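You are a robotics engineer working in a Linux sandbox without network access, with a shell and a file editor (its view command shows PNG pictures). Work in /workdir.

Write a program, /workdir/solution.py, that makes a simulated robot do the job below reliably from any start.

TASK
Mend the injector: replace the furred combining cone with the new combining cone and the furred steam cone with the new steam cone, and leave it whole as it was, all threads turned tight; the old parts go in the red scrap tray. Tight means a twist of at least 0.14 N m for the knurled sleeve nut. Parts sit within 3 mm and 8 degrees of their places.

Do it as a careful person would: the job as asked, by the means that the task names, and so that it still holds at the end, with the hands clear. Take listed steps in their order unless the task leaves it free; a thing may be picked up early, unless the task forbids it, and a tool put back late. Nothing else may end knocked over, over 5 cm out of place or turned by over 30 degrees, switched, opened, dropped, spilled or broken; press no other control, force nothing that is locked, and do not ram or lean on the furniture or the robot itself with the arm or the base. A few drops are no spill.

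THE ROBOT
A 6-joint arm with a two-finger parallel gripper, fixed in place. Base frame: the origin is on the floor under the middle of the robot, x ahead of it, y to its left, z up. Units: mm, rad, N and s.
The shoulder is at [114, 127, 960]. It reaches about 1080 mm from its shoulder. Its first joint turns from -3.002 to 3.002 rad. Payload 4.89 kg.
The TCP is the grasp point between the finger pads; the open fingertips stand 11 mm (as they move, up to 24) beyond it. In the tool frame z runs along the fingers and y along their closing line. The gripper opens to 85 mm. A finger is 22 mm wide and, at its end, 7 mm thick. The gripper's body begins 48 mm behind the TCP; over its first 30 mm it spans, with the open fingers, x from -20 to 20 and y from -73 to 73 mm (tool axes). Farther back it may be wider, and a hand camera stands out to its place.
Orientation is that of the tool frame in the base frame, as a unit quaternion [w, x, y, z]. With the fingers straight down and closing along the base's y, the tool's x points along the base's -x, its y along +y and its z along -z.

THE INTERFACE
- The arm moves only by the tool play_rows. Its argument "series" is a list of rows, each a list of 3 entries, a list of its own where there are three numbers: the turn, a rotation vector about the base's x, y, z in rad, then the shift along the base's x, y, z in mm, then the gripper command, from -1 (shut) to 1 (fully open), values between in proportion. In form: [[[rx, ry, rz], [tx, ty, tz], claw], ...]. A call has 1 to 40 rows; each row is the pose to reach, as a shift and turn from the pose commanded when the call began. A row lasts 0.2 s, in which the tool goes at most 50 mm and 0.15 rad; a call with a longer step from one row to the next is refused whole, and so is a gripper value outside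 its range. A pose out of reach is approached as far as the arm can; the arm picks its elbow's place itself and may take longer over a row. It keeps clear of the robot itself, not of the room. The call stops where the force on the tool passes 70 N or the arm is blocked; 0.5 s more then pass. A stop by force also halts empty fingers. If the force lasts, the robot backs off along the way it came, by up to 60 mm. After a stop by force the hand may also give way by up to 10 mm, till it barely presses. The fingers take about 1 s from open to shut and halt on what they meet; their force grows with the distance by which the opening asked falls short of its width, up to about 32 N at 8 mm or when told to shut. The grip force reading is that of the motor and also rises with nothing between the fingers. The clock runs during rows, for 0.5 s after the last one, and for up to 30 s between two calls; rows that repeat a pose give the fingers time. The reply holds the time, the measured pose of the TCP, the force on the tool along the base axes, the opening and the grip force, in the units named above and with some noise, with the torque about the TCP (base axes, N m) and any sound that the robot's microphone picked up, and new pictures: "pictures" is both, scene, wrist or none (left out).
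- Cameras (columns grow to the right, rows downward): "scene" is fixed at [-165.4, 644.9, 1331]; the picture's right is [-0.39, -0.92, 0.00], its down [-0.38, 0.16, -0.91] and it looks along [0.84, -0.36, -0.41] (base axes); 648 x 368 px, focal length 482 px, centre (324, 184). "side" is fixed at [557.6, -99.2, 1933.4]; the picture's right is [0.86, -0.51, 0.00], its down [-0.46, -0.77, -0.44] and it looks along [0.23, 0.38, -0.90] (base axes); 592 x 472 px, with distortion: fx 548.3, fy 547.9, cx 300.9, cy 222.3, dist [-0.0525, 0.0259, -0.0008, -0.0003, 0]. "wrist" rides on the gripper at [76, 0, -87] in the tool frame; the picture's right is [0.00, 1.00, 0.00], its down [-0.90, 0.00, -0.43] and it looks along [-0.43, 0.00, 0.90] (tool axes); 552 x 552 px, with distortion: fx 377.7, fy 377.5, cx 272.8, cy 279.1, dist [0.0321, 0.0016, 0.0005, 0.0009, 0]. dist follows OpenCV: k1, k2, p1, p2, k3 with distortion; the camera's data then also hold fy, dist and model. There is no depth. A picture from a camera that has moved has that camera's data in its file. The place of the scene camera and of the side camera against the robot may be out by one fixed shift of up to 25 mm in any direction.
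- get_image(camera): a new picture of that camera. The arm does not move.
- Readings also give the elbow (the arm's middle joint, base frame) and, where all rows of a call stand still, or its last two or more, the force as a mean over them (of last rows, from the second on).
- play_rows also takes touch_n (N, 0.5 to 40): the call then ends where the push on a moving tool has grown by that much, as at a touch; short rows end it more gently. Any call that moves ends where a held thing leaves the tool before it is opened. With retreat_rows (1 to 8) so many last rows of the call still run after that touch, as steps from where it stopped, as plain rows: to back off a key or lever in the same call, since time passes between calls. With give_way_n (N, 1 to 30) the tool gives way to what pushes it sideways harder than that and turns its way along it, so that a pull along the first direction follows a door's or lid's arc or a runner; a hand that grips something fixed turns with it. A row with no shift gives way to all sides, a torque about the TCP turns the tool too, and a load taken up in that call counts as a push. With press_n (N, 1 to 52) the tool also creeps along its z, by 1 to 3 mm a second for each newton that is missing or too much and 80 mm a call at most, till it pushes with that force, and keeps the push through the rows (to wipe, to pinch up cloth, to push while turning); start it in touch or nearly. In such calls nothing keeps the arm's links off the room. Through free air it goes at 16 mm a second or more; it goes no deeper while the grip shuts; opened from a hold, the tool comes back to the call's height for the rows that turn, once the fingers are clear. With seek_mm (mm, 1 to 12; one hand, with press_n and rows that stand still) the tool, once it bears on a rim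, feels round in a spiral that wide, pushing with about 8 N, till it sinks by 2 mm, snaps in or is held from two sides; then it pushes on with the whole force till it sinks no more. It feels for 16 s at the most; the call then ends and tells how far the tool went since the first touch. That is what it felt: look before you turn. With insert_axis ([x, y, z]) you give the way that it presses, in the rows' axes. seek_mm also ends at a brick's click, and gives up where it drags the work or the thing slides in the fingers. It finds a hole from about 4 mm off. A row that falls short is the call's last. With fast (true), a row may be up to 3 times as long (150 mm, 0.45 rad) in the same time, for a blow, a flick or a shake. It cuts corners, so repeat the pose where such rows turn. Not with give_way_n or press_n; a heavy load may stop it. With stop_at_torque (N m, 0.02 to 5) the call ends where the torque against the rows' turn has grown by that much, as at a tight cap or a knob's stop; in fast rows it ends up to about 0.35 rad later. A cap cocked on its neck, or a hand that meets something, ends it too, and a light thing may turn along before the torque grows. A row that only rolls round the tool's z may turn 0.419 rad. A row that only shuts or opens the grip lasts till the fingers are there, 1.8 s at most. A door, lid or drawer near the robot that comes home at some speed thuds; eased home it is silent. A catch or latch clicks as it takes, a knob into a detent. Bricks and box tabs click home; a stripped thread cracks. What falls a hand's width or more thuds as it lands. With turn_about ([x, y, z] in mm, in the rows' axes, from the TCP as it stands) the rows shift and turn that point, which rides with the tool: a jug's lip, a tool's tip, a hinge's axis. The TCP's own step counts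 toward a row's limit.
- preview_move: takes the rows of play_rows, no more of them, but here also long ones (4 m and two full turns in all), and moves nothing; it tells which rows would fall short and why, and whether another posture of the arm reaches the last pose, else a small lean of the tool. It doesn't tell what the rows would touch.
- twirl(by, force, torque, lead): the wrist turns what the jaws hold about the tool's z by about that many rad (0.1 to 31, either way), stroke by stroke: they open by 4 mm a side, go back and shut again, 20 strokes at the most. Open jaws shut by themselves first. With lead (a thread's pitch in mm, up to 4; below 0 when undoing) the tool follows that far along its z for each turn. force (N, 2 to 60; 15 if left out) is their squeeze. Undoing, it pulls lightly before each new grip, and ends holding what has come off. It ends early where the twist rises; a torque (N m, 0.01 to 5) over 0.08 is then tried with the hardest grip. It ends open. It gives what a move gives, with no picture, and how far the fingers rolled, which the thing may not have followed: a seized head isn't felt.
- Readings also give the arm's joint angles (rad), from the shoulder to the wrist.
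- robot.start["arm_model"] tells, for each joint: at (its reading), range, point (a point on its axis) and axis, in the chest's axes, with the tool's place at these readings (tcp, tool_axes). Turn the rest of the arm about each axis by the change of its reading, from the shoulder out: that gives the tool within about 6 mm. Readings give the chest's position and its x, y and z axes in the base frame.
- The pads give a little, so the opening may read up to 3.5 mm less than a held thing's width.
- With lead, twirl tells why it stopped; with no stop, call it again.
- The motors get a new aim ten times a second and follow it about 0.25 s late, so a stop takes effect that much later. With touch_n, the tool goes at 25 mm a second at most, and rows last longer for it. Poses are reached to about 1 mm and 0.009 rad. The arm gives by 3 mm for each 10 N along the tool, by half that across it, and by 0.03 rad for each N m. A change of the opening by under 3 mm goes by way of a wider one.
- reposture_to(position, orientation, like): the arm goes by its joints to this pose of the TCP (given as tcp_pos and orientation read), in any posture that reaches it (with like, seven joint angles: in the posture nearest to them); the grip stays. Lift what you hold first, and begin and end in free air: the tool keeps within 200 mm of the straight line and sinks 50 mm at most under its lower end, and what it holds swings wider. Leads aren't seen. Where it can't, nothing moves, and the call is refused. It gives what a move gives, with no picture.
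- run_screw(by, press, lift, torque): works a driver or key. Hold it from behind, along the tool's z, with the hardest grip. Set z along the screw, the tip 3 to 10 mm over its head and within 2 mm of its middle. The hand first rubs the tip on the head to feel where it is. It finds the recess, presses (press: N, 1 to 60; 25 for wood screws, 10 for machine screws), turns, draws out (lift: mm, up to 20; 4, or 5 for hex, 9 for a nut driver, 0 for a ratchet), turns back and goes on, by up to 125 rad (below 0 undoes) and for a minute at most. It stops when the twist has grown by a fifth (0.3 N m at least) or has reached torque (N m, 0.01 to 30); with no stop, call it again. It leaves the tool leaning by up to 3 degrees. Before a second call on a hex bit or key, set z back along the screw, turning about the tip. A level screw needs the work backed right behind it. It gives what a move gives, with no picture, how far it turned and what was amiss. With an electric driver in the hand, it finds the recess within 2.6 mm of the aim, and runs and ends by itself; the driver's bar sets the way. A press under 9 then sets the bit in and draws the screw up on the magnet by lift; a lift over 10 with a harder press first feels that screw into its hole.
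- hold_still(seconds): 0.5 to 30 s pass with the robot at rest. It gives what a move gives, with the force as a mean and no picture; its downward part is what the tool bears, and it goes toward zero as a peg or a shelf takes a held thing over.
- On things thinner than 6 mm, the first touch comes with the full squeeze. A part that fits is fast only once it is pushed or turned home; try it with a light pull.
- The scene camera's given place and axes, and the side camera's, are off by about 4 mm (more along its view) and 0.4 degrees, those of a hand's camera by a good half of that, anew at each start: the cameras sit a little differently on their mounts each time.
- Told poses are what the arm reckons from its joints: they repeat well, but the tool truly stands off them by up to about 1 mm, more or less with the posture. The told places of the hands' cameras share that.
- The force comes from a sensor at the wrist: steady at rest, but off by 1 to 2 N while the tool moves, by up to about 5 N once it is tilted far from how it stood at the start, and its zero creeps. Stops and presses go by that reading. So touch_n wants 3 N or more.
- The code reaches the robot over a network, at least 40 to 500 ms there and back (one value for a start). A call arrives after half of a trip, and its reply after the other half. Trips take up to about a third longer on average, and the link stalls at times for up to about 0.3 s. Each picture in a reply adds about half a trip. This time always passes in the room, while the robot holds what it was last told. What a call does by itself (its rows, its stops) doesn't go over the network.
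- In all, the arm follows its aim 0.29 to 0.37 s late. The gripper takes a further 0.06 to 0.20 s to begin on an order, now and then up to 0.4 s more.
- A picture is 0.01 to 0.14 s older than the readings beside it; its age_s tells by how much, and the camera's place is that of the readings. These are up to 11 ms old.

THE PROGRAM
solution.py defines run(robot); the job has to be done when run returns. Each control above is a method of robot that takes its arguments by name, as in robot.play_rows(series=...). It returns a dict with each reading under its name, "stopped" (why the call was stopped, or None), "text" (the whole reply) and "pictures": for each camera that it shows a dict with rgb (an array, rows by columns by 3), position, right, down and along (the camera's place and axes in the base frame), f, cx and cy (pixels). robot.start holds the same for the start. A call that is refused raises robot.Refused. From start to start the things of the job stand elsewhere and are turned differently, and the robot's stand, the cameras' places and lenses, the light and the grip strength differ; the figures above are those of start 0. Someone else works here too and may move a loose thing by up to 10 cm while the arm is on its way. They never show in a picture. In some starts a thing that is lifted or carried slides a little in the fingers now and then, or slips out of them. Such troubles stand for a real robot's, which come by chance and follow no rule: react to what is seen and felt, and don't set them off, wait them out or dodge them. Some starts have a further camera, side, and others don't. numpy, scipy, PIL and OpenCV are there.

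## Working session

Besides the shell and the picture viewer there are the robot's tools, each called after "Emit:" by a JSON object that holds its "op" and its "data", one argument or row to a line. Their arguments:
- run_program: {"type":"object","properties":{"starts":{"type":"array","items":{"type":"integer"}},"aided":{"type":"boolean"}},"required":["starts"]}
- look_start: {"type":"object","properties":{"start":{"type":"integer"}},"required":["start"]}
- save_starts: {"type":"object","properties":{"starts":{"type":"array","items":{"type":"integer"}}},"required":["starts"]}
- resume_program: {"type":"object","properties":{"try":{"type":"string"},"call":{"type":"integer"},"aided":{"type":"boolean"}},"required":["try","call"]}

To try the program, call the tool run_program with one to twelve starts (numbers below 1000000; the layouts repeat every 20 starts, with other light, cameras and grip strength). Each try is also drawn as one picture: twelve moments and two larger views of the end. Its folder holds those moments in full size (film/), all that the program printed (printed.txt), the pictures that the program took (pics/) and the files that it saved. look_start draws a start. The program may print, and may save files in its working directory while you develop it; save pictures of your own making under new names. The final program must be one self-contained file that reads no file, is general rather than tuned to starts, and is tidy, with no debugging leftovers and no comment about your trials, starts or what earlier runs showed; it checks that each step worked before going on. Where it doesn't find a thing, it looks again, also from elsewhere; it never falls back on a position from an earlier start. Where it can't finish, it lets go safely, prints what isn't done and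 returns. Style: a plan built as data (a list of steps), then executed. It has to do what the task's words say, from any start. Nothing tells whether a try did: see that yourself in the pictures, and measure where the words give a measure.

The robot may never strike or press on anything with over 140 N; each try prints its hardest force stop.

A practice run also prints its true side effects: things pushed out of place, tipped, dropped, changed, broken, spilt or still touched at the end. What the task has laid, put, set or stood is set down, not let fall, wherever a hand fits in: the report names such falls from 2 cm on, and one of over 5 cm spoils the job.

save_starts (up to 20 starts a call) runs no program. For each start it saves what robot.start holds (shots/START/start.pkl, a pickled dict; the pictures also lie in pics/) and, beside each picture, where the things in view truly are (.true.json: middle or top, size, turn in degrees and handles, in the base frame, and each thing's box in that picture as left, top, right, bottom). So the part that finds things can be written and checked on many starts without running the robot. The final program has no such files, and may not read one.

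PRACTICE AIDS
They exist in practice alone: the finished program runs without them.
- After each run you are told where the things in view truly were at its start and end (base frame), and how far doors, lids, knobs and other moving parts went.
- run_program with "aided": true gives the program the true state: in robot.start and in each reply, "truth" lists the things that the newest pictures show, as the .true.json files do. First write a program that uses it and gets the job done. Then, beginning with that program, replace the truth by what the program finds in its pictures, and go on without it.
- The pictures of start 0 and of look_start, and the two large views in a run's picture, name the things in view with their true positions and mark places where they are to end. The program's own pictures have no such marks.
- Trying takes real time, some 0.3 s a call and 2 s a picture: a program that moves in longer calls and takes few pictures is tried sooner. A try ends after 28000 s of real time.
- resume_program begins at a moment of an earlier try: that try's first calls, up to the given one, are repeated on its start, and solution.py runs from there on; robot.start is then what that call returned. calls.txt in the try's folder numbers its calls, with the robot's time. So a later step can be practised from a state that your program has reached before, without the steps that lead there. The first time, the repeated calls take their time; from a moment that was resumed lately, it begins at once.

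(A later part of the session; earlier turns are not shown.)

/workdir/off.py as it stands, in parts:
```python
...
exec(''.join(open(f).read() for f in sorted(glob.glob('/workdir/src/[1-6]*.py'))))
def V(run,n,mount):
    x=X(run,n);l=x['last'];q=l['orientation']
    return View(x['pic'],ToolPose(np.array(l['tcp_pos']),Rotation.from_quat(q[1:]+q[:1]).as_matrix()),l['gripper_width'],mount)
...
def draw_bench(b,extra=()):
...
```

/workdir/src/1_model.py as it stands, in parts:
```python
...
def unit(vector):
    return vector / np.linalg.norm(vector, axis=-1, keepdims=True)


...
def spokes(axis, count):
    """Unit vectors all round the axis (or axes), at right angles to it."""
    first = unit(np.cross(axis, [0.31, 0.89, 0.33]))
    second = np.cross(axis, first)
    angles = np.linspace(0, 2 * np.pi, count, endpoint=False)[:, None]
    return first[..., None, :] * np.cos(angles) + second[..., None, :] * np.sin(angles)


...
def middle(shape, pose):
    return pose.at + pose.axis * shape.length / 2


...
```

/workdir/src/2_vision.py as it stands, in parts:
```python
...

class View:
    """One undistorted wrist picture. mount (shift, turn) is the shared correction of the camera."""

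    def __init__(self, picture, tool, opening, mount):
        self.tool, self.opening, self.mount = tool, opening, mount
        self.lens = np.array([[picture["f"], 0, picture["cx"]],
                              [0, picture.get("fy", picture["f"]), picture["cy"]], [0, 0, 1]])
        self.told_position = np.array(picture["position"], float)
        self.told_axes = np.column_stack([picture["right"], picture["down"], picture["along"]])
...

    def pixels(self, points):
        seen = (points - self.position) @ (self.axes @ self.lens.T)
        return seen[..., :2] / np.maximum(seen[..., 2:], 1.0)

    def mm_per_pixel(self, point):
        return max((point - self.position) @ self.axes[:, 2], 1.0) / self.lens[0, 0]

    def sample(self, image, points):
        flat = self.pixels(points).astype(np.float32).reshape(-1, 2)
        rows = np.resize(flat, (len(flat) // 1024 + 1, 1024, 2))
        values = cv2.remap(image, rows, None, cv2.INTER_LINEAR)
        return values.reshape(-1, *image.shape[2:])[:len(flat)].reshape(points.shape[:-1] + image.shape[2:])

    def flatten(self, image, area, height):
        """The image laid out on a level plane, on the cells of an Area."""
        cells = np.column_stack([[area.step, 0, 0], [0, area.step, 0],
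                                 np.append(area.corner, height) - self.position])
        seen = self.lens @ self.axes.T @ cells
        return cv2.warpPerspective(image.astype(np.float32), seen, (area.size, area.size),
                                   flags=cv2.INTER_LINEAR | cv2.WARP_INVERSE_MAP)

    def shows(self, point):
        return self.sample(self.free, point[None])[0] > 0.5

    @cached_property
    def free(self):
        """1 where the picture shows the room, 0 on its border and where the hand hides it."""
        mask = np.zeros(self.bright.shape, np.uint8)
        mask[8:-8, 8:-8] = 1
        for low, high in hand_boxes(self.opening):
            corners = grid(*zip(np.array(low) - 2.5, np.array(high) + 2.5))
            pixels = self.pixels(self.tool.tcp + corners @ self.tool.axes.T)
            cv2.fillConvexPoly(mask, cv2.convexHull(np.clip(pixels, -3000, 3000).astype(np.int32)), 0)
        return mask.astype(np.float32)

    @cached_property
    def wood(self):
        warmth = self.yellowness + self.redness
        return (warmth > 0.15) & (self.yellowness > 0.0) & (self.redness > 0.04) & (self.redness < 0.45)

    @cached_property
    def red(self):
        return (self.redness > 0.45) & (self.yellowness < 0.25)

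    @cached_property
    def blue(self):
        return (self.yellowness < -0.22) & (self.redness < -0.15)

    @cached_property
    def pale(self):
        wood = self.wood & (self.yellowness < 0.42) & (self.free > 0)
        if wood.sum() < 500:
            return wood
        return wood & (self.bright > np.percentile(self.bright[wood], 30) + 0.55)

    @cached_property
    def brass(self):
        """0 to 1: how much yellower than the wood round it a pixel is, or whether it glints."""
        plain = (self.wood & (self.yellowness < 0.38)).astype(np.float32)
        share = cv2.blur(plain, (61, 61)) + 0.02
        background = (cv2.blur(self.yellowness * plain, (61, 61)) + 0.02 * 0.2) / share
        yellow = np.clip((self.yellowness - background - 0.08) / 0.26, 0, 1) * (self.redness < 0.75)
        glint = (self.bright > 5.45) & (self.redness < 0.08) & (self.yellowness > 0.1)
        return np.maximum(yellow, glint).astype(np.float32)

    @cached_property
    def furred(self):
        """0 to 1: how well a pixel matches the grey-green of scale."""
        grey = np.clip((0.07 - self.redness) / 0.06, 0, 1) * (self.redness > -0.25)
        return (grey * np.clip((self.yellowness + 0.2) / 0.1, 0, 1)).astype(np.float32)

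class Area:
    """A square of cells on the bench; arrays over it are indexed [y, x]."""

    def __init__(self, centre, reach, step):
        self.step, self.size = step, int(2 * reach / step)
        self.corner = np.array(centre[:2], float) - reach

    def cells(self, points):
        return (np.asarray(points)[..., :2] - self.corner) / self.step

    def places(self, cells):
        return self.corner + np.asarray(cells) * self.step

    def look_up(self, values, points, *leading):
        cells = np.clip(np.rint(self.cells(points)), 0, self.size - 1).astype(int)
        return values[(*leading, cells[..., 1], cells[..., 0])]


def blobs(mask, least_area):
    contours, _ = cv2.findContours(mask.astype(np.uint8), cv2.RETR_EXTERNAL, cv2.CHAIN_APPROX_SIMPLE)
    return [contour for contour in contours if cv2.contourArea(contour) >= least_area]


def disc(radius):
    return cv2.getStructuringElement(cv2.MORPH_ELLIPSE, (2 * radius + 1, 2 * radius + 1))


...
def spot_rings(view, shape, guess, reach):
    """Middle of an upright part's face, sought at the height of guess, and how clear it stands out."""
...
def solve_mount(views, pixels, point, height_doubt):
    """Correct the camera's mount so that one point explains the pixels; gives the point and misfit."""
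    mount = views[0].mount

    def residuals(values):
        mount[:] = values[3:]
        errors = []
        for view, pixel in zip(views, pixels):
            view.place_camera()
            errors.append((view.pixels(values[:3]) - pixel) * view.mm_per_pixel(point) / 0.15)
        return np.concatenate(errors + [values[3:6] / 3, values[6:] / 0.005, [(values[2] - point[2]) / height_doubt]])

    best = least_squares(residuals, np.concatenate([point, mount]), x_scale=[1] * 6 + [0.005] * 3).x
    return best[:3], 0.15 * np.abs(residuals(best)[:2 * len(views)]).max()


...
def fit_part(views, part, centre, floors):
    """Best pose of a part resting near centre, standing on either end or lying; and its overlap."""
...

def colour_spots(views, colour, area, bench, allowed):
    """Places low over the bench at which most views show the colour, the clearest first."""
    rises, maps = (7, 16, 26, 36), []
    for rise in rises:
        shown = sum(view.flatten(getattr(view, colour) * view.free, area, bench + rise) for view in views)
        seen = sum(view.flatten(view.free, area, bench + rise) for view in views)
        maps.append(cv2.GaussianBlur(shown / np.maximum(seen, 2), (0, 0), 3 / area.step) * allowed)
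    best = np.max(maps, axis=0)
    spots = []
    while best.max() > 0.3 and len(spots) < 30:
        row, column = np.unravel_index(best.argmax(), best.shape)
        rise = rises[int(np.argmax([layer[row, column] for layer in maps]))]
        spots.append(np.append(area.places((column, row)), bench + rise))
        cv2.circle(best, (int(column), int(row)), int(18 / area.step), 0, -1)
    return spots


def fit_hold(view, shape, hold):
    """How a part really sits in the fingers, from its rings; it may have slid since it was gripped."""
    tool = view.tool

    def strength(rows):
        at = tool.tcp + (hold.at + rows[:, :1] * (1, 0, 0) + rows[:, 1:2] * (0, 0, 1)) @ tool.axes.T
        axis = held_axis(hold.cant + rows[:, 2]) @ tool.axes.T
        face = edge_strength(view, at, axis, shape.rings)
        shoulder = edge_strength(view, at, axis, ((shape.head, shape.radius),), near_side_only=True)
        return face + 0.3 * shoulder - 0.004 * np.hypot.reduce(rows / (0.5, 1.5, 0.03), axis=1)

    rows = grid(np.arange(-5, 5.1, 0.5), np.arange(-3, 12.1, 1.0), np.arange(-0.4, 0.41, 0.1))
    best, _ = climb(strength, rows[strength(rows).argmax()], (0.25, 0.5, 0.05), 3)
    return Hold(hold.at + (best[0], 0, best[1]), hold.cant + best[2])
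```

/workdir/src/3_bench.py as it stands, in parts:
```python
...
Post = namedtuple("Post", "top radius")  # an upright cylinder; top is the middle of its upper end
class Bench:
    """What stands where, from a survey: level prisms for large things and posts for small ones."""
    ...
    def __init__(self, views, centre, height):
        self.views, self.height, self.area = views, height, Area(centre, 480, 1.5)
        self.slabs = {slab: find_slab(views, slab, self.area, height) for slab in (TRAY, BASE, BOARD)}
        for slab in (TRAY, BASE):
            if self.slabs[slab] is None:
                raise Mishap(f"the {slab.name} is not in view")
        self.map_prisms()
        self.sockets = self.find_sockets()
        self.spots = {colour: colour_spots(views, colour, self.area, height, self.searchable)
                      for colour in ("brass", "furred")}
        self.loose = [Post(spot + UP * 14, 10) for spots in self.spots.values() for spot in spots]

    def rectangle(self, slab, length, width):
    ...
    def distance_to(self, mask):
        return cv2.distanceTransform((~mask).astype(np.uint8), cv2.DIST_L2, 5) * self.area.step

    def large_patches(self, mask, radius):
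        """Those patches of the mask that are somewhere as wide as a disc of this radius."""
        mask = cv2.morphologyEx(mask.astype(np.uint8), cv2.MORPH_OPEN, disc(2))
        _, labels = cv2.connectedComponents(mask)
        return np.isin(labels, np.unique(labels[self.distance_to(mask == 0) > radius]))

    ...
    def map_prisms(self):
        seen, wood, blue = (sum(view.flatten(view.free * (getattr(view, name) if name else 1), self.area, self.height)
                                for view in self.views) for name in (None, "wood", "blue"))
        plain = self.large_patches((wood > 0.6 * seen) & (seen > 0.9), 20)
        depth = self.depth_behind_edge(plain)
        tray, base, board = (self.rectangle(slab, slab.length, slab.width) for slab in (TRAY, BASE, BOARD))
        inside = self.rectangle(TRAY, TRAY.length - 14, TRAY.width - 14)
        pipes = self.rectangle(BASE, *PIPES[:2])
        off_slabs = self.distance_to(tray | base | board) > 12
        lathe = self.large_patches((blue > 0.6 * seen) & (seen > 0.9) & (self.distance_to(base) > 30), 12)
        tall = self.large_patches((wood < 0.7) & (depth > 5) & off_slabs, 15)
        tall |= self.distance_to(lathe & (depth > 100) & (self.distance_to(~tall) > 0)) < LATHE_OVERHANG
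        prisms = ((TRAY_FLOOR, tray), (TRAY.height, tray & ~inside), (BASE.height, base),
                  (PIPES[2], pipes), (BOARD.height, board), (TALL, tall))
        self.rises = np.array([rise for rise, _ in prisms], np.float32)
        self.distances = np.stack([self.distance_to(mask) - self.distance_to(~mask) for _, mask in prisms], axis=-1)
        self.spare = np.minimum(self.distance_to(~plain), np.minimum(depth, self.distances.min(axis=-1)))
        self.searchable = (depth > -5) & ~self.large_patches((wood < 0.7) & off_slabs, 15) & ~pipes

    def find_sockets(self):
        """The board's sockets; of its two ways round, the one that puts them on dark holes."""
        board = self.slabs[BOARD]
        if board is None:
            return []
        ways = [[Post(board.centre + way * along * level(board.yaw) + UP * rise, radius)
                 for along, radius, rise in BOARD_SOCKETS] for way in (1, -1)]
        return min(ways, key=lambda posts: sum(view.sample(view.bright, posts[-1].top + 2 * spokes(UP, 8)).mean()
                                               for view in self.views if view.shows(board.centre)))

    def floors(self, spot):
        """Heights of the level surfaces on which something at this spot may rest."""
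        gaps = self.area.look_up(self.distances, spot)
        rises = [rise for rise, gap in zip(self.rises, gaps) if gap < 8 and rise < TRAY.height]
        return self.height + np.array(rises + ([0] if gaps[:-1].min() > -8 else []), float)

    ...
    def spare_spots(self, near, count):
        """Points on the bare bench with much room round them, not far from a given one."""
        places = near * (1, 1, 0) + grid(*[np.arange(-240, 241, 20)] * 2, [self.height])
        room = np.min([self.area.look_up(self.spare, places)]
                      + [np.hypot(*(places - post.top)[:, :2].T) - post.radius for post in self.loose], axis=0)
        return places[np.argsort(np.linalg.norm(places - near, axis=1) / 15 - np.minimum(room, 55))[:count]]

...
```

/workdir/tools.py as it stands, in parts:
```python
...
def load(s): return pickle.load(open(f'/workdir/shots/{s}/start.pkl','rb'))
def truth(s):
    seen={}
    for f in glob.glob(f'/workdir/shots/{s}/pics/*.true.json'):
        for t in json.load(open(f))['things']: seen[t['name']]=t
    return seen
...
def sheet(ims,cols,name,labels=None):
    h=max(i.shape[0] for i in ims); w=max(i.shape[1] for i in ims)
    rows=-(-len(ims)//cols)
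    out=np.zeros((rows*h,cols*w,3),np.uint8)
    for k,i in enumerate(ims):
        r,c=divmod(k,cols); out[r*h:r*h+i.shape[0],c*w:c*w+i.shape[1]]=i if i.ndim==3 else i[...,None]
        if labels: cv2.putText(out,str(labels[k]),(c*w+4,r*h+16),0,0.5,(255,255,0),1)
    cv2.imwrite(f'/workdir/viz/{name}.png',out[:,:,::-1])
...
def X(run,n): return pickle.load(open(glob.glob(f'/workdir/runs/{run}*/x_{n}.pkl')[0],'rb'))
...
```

View /workdir/viz/s.png

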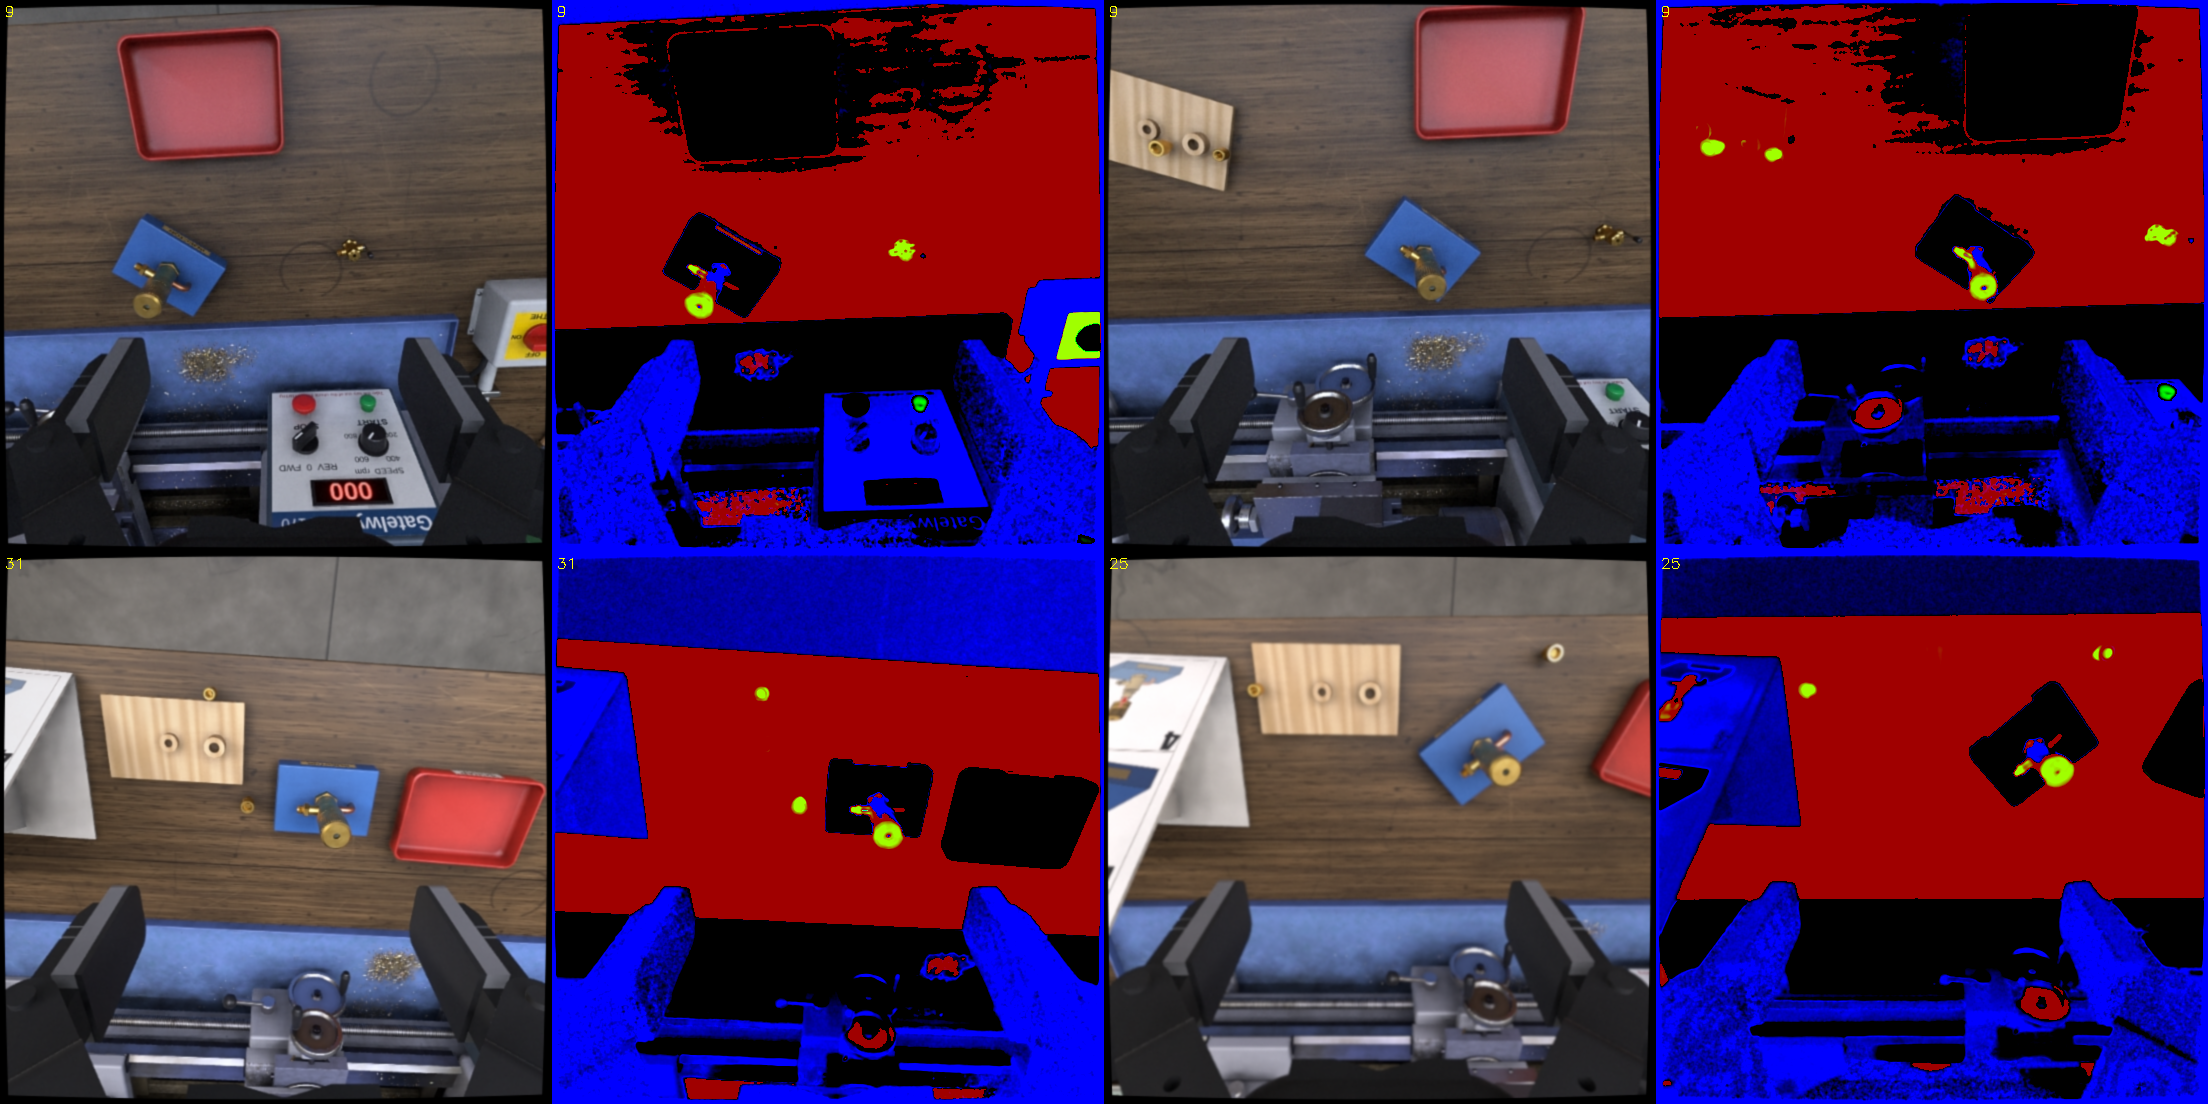

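```bash
cd /workdir && cat > t3.py <<'EOF'
from off import *
import os
out=[]
for s in sorted(int(d) for d in os.listdir('shots')):
    st=load(s);q=st['orientation']
    v=View(st['pictures']['wrist'],ToolPose(np.array(st['tcp_pos']),Rotation.from_quat(list(q[1:])+list(q[:1])).as_matrix()),85,np.zeros(6))
    m=(abs(v.redness)<0.15)&(abs(v.yellowness)<0.15)&(v.free>0)
    f=np.zeros_like(m);f[400:540,10:60]=1;f[400:540,490:540]=1
    out.append((s,m.mean(),np.median(v.redness[m]),np.median(v.yellowness[m]),np.exp(np.median(v.bright[m])),np.median(v.redness[f]),np.median(v.yellowness[f])))
np.set_printoptions(precision=3);print(np.array(out))
for s in (4,9,14,17,25,31):
    T=pickle.load(open(f'runs/006_start{s}/truth.pkl','rb'));nut=np.array(T['knurled sleeve nut']['centre'])
    vs=[V(f'006_start{s}',f's{i}',np.zeros(6)) for i in range(6)];b=Bench(vs,nut,860.)
    ok=(b.distances.min(-1)>25)&b.searchable
    R=[];Y=[]
    for v in vs:
        fr=v.flatten(v.free,b.area,860)>0.99
        R.append(v.flatten(v.redness,b.area,860)[ok&fr]);Y.append(v.flatten(v.yellowness,b.area,860)[ok&fr])
    R=np.concatenate(R);Y=np.concatenate(Y)
    print(s,np.percentile(R,(5,15,50,90)),np.percentile(Y,(5,15,50,90)),np.percentile(R+Y,(5,15,50,90)))
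EOF
python3 t3.py
```

```text
[[  0.      0.51    0.045   0.004  92.844   0.02   -0.072]
 [  1.      0.481   0.097   0.006  93.685   0.086  -0.057]
 [  2.      0.438   0.063   0.014  94.322   0.051  -0.047]
 [  3.      0.385   0.082   0.081  91.844   0.061  -0.002]
 [  4.      0.453   0.018   0.004  99.864  -0.005  -0.056]
 [  5.      0.412   0.081   0.047  86.214   0.075   0.003]
 [  6.      0.395   0.088   0.103  99.433   0.083   0.065]
 [  7.      0.485   0.076   0.041  94.483   0.063  -0.039]
 [  8.      0.467   0.114   0.059  78.804   0.106  -0.012]
 [  9.      0.406   0.001  -0.017 105.873  -0.024  -0.064]
 [ 10.      0.463   0.037   0.025  83.15   -0.002  -0.07 ]
 [ 11.      0.442   0.011  -0.014  88.398  -0.003  -0.092]
 [ 12.      0.414   0.089   0.021  87.026   0.08   -0.032]
 [ 13.      0.463  -0.005   0.002  92.453  -0.025  -0.058]
 [ 14.      0.425   0.029   0.036  70.594   0.019  -0.009]
 [ 15.      0.46    0.034   0.004  97.526   0.019  -0.037]
 [ 16.      0.441   0.069   0.029  82.997   0.056  -0.039]
 [ 17.      0.41    0.081   0.037 107.489   0.071  -0.027]
 [ 18.      0.515   0.059   0.019  88.247   0.044  -0.024]
 [ 19.      0.489   0.069   0.046  88.437   0.056  -0.015]
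 [ 20.      0.482   0.029  -0.007  89.639   0.006  -0.074]
 [ 21.      0.501   0.057   0.009  85.784   0.033  -0.071]
 [ 22.      0.515   0.015   0.035  98.805  -0.009  -0.021]
 [ 23.      0.384   0.022   0.009 115.438  -0.003  -0.054]
 [ 24.      0.462   0.021   0.001  95.956  -0.006  -0.066]
 [ 26.      0.415   0.105   0.09   91.88    0.094   0.01 ]
 [ 27.      0.517   0.027   0.019 107.009   0.014  -0.036]
 [ 28.      0.518   0.074   0.066 103.05    0.068   0.037]
 [ 29.      0.438   0.064   0.036  90.369   0.03   -0.054]
 [ 30.      0.469   0.043   0.01   86.947   0.023  -0.069]
 [ 41.      0.476   0.045   0.01  110.479   0.036  -0.043]
 [ 52.      0.458   0.088   0.021  88.202   0.079  -0.05 ]
 [ 63.      0.463   0.022   0.049  95.7    -0.001  -0.022]
 [ 74.      0.47    0.069   0.033 105.214   0.052  -0.023]
 [ 85.      0.498   0.054  -0.024  96.451   0.039  -0.08 ]
 [ 96.      0.395   0.025  -0.025  98.273   0.006  -0.094]
 [107.      0.447   0.046   0.009  87.859   0.029  -0.06 ]
 [118.      0.449   0.105   0.028  86.897   0.09   -0.064]
 [139.      0.492   0.039  -0.006  97.262   0.017  -0.089]
 [155.      0.412   0.031   0.038 110.794   0.009  -0.028]]
4 [0.117 0.139 0.186 0.211] [0.063 0.103 0.192 0.244] [0.182 0.244 0.382 0.45 ]
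9 [0.095 0.106 0.145 0.179] [0.034 0.058 0.124 0.196] [0.13  0.165 0.269 0.373]
14 [0.141 0.179 0.216 0.234] [0.114 0.184 0.259 0.299] [0.255 0.364 0.476 0.531]
17 [0.169 0.188 0.231 0.263] [0.081 0.116 0.195 0.264] [0.251 0.306 0.428 0.525]
25 [0.144 0.173 0.222 0.241] [0.099 0.148 0.238 0.286] [0.243 0.322 0.461 0.526]
31 [0.143 0.158 0.197 0.223] [0.099 0.129 0.206 0.263] [0.242 0.287 0.406 0.485]
```

```bash
cd /workdir && python3 - <<'EOF'
s=open('src/2_vision.py').read()
old=s[s.index('class View:'):s.index('    def pixels(self')]
new='''class Optics:
    """What is learnt about the wrist camera: its colour cast and the error (shift, turn) of its mount."""

    def __init__(self, picture):
        log = np.log(cv2.blur(picture["rgb"], (5, 5)).reshape(-1, 3) + 6.0)
        chroma = log - log[:, 1:2]
        grey = np.abs(chroma).max(axis=1) < 0.2
        self.cast = np.median(chroma[grey & (log[:, 1] > np.percentile(log[grey, 1], 40))], axis=0)
        self.mount = np.zeros(6)


class View:
    """One undistorted, colour-balanced wrist picture."""

    def __init__(self, picture, tool, opening, optics):
        self.tool, self.opening, self.optics = tool, opening, optics
        self.lens = np.array([[picture["f"], 0, picture["cx"]],
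                              [0, picture.get("fy", picture["f"]), picture["cy"]], [0, 0, 1]])
        self.told_position = np.array(picture["position"], float)
        self.told_axes = np.column_stack([picture["right"], picture["down"], picture["along"]])
        rgb = cv2.undistort(picture["rgb"], self.lens, np.array(picture.get("dist", [0] * 5), float))
        self.log = np.log(cv2.GaussianBlur(rgb.astype(np.float32), (0, 0), 0.6) + 6) - optics.cast.astype(np.float32)
        smooth = cv2.GaussianBlur(self.log, (0, 0), 0.6)
        self.bright = smooth[..., 1]
        self.yellowness = smooth[..., 1] - smooth[..., 2]
        self.redness = smooth[..., 0] - smooth[..., 1]
        self.place_camera()

    def place_camera(self):
        self.position = self.told_position + self.told_axes @ self.optics.mount[:3]
        self.axes = self.told_axes @ Rotation.from_rotvec(self.optics.mount[3:]).as_matrix()

'''
s=s.replace(old,new)
s=s.replace("    mount = views[0].mount\n","    mount = views[0].optics.mount\n")
old=s[s.index('    @cached_property\n    def wood'):s.index('class Area:')]
new='''    @cached_property
    def wood(self):
        warmth = self.yellowness + self.redness
        return (warmth > 0.075) & (self.yellowness > -0.04) & (self.redness > 0.04) & (self.redness < 0.4)

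    @cached_property
    def red(self):
        return (self.redness > 0.4) & (self.yellowness < 0.22)

    @cached_property
    def blue(self):
        return (self.yellowness < -0.22) & (self.redness < -0.18)

    @cached_property
    def pale(self):
        wood = self.wood & (self.yellowness < 0.4) & (self.free > 0)
        if wood.sum() < 500:
            return wood
        return wood & (self.bright > np.percentile(self.bright[wood], 30) + 0.55)

    @cached_property
    def brass(self):
        """0 to 1: how much yellower than the wood round it a pixel is, or whether it glints."""
        plain = (self.wood & (self.yellowness < 0.36)).astype(np.float32)
        share = cv2.blur(plain, (61, 61)) + 0.02
        background = (cv2.blur(self.yellowness * plain, (61, 61)) + 0.02 * 0.18) / share
        yellow = np.clip((self.yellowness - background - 0.08) / 0.26, 0, 1) * (self.redness < 0.7)
        glint = (self.bright > 5.45) & (self.redness < 0.04) & (self.yellowness > 0.08)
        return np.maximum(yellow, glint).astype(np.float32)

    @cached_property
    def furred(self):
        """0 to 1: how well a pixel matches the grey-green of scale."""
        grey = np.clip((0.03 - self.redness) / 0.06, 0, 1) * (self.redness > -0.3)
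        return (grey * np.clip((self.yellowness + 0.2) / 0.1, 0, 1)).astype(np.float32)


'''
s=s.replace(old,new)
old=s[s.index('def colour_spots'):s.index('def fit_hold')]
new='''def colour_spots(views, colour, bench):
    """Points at which several views agree on a small patch of the colour, the clearest first."""
    sights = []
    for index, view in enumerate(views):
        mask = cv2.morphologyEx((getattr(view, colour) * view.free > 0.5).astype(np.uint8), cv2.MORPH_CLOSE, disc(2))
        for pixel, radius in map(cv2.minEnclosingCircle, blobs(cv2.morphologyEx(mask, cv2.MORPH_OPEN, disc(1)), 20)):
            if radius < 36:
                sights.append((index, view.position, unit(view.axes @ np.linalg.solve(view.lens, (*pixel, 1)))))
    if not sights:
        return []
    owners, eyes, rays = map(np.array, zip(*sights))
    heights = bench + np.arange(6, 150, 4)[:, None]
    points = (eyes + rays * ((heights - eyes[:, 2]) / rays[:, 2])[..., None]).reshape(-1, 3)
    agreement = np.clip(1 - np.linalg.norm(np.cross(points[:, None] - eyes, rays), axis=-1) / 9, 0, 1)
    spots = []
    while True:
        support = sum(agreement[:, owners == index].max(axis=1) for index in set(owners))
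        if support.max() < 1.4:
            return spots
        spots.append(points[support.argmax()])
        agreement[:, agreement[support.argmax()] > 0] = 0


'''
s=s.replace(old,new)
open('src/2_vision.py','w').write(s)

s=open('src/3_bench.py').read()
s=s.replace('''        self.spots = {colour: colour_spots(views, colour, self.area, height, self.searchable)
                      for colour in ("brass", "furred")}
        self.loose = [Post(spot + UP * 14, 10) for spots in self.spots.values() for spot in spots]
''','''        self.spots = {colour: [spot for spot in colour_spots(views, colour, height)
                               if spot[2] < height + 48 and self.area.look_up(self.searchable, spot)]
                      for colour in ("brass", "furred")}
        self.loose = [Post(spot + UP * 18, 10) for spots in self.spots.values() for spot in spots]
''')
old=s[s.index('        lathe = self.large'):s.index('        prisms = (')]
new='''        _, regions = cv2.connectedComponents(1 - self.large_patches((wood < 0.7) & (depth > 5) & off_slabs, 15)
                                             .astype(np.uint8))
        unknown = regions != self.area.look_up(regions, self.slabs[BASE].centre)
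        lathe = self.large_patches((blue > 0.6 * seen) & (seen > 0.9) & unknown, 25)
        tall = unknown | (self.distance_to(lathe) < LATHE_OVERHANG)
'''
s=s.replace(old,new)
s=s.replace("self.searchable = (depth > -5) & ~self.large_patches((wood < 0.7) & off_slabs, 15) & ~pipes","self.searchable = (depth > -5) & ~unknown & ~pipes")
s=s.replace('''        return min(ways, key=lambda posts: sum(view.sample(view.bright, posts[-1].top + 2 * spokes(UP, 8)).mean()
                                               for view in self.views if view.shows(board.centre)))
''','''        views = [view for view in self.views if all(view.shows(posts[-1].top) for posts in ways)]
        return min(ways, key=lambda posts: sum(view.sample(view.bright, posts[-1].top + 2 * spokes(UP, 8)).mean()
                                               for view in views))
''')
open('src/3_bench.py','w').write(s)
s=open('off.py').read()
s=s.replace("def V(run,n,mount):","def O(s): return Optics(load(s if s not in (25,31) else {25:5,31:11}[s])['pictures']['wrist'])\ndef V(run,n,mount):")
open('off.py','w').write(s)
EOF
cat > t2.py <<'EOF'
from off import *
ims=[]
for s in (4,9,14,17,25,31):
    run=f'006_start{s}';T=pickle.load(open(f'runs/{run}/truth.pkl','rb'));op=Optics(X(run,'s0')['pic']) if s>20 else O(s)
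    nut=np.array(T['knurled sleeve nut']['centre'])+[0,0,21]
    ks=[V(run,f'k{i}',op) for i in range(7)];ks=[v for v in ks if v.shows(nut) and v.mm_per_pixel(nut)<0.65]
    px=[v.pixels(spot_rings(v,SLEEVE,nut,7)[0]) for v in ks];solve_mount(ks,px,nut,0.2)
    vs=[V(run,f's{i}',op) for i in range(6)]
    t=time.time();b=Bench(vs,nut,860.);print(s,op.cast,round(time.time()-t,1),{k:len(v) for k,v in b.spots.items()},[T[n]['centre'] for n in ('new combining cone','new steam cone')])
    for c in b.spots['brass']:
        print('      spot',c,end=' ')
        for part in (NEW_COMBINING,NEW_STEAM):
            po,ov=fit_part(vs,part,c,b.floors(c))
            if po: print(f'{ov:.2f}',middle(part.shape,po).round(1),po.axis,end=' | ')
        print()
    ims.append(draw_bench(b,b.spare_spots(nut,12)))
sheet(ims,3,'s')
EOF
python3 t2.py
```

```text
4 [0.02 0.   0.  ] 0.4 {'brass': 2, 'furred': 0} [[773.0, 369.0, 884.0], [841.0, 329.0, 866.0]]
      spot [773.83 369.03 890.  ] 0.80 [773.8 368.7 884. ] [ 0.  0. -1.] | 0.71 [775.6 369.  881. ] [ 0.  0. -1.] | 
      spot [842.16 326.44 866.  ] 0.53 [842.2 326.1 874. ] [0. 0. 1.] | 0.65 [841.1 328.6 866. ] [-0.55  0.83  0.  ] | 
9 [0.   0.   0.02] 0.3 {'brass': 3, 'furred': 4} [[763.0, 333.0, 884.0], [729.0, 381.0, 881.0]]
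      spot [730.04 380.37 882.  ] 0.66 [730.6 379.8 874. ] [ 0.  0. -1.] | 0.81 [729.4 380.1 881. ] [ 0.  0. -1.] | 
      spot [764.88 332.15 886.  ] 0.81 [763.7 332.5 884. ] [ 0.  0. -1.] | 0.72 [765.5 331.9 881. ] [ 0.  0. -1.] | 
      spot [504.09 753.6  878.  ] 0.59 [506.  758.4 867.5] [ 0.73 -0.68  0.  ] | 0.56 [506.6 756.  866. ] [ 0.97 -0.24  0.  ] | 
14 [ 0.03  0.   -0.04] 0.5 {'brass': 3, 'furred': 0} [[754.0, 380.0, 867.0], [633.0, 509.0, 871.0]]
      spot [631.07 508.48 874.  ] 0.68 [631.7 509.1 874. ] [0. 0. 1.] | 0.80 [630.8 508.2 871. ] [ 0.  0. -1.] | 
      spot [751.61 380.32 870.  ] 0.62 [751.2 380.3 867.5] [-0.98  0.18  0.  ] | 0.51 [756.5 378.  866. ] [ 0.89 -0.45  0.  ] | 
      spot [432.49 904.74 866.  ] 0.62 [430.7 904.2 867.5] [0.06 1.   0.  ] | 0.55 [433.  899.8 866. ] [ 0.9  -0.43  0.  ] | 
17 [ 0.08  0.   -0.04] 0.5 {'brass': 3, 'furred': 0} [[793.0, 240.0, 874.0], [759.0, 442.0, 866.0]]
      spot [756.39 439.   870.  ] 0.41 [757.6 439.6 874. ] [0. 0. 1.] | 0.56 [759.5 440.  866. ] [ 0.59 -0.81  0.  ] | 
      spot [793.1 239.9 878. ] 0.81 [792.5 239.9 874. ] [ 0.  0. -1.] | 0.65 [794.  239.3 871. ] [ 0.  0. -1.] | 
      spot [538.13 788.22 878.  ] 0.57 [537.5 794.4 867.5] [ 0.12 -0.99  0.  ] | 0.54 [540.9 792.4 866. ] [ 0.9  -0.43  0.  ] | 
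25 [ 0.05  0.   -0.05] 0.3 {'brass': 2, 'furred': 0} [[480.0, 558.0, 874.0], [711.0, 371.0, 881.0]]
      spot [479.62 558.75 882.  ] 0.72 [479.9 559.1 874. ] [ 0.  0. -1.] | 0.59 [479.6 560.3 871. ] [ 0.  0. -1.] | 
      spot [711.97 371.25 882.  ] 0.68 [712.  371.6 874. ] [ 0.  0. -1.] | 0.77 [711.1 371.6 881. ] [ 0.  0. -1.] | 
31 [ 0.03  0.   -0.02] 0.3 {'brass': 2, 'furred': 0} [[667.0, 613.0, 874.0], [613.0, 500.0, 871.0]]
      spot [613.08 499.9  874.  ] 0.64 [613.1 499.3 874. ] [0. 0. 1.] | 0.81 [612.8 499.6 871. ] [ 0.  0. -1.] | 
      spot [666.58 612.98 878.  ] 0.83 [666.6 612.4 874. ] [ 0.  0. -1.] | 0.65 [667.5 613.  871. ] [ 0.  0. -1.] | 
```

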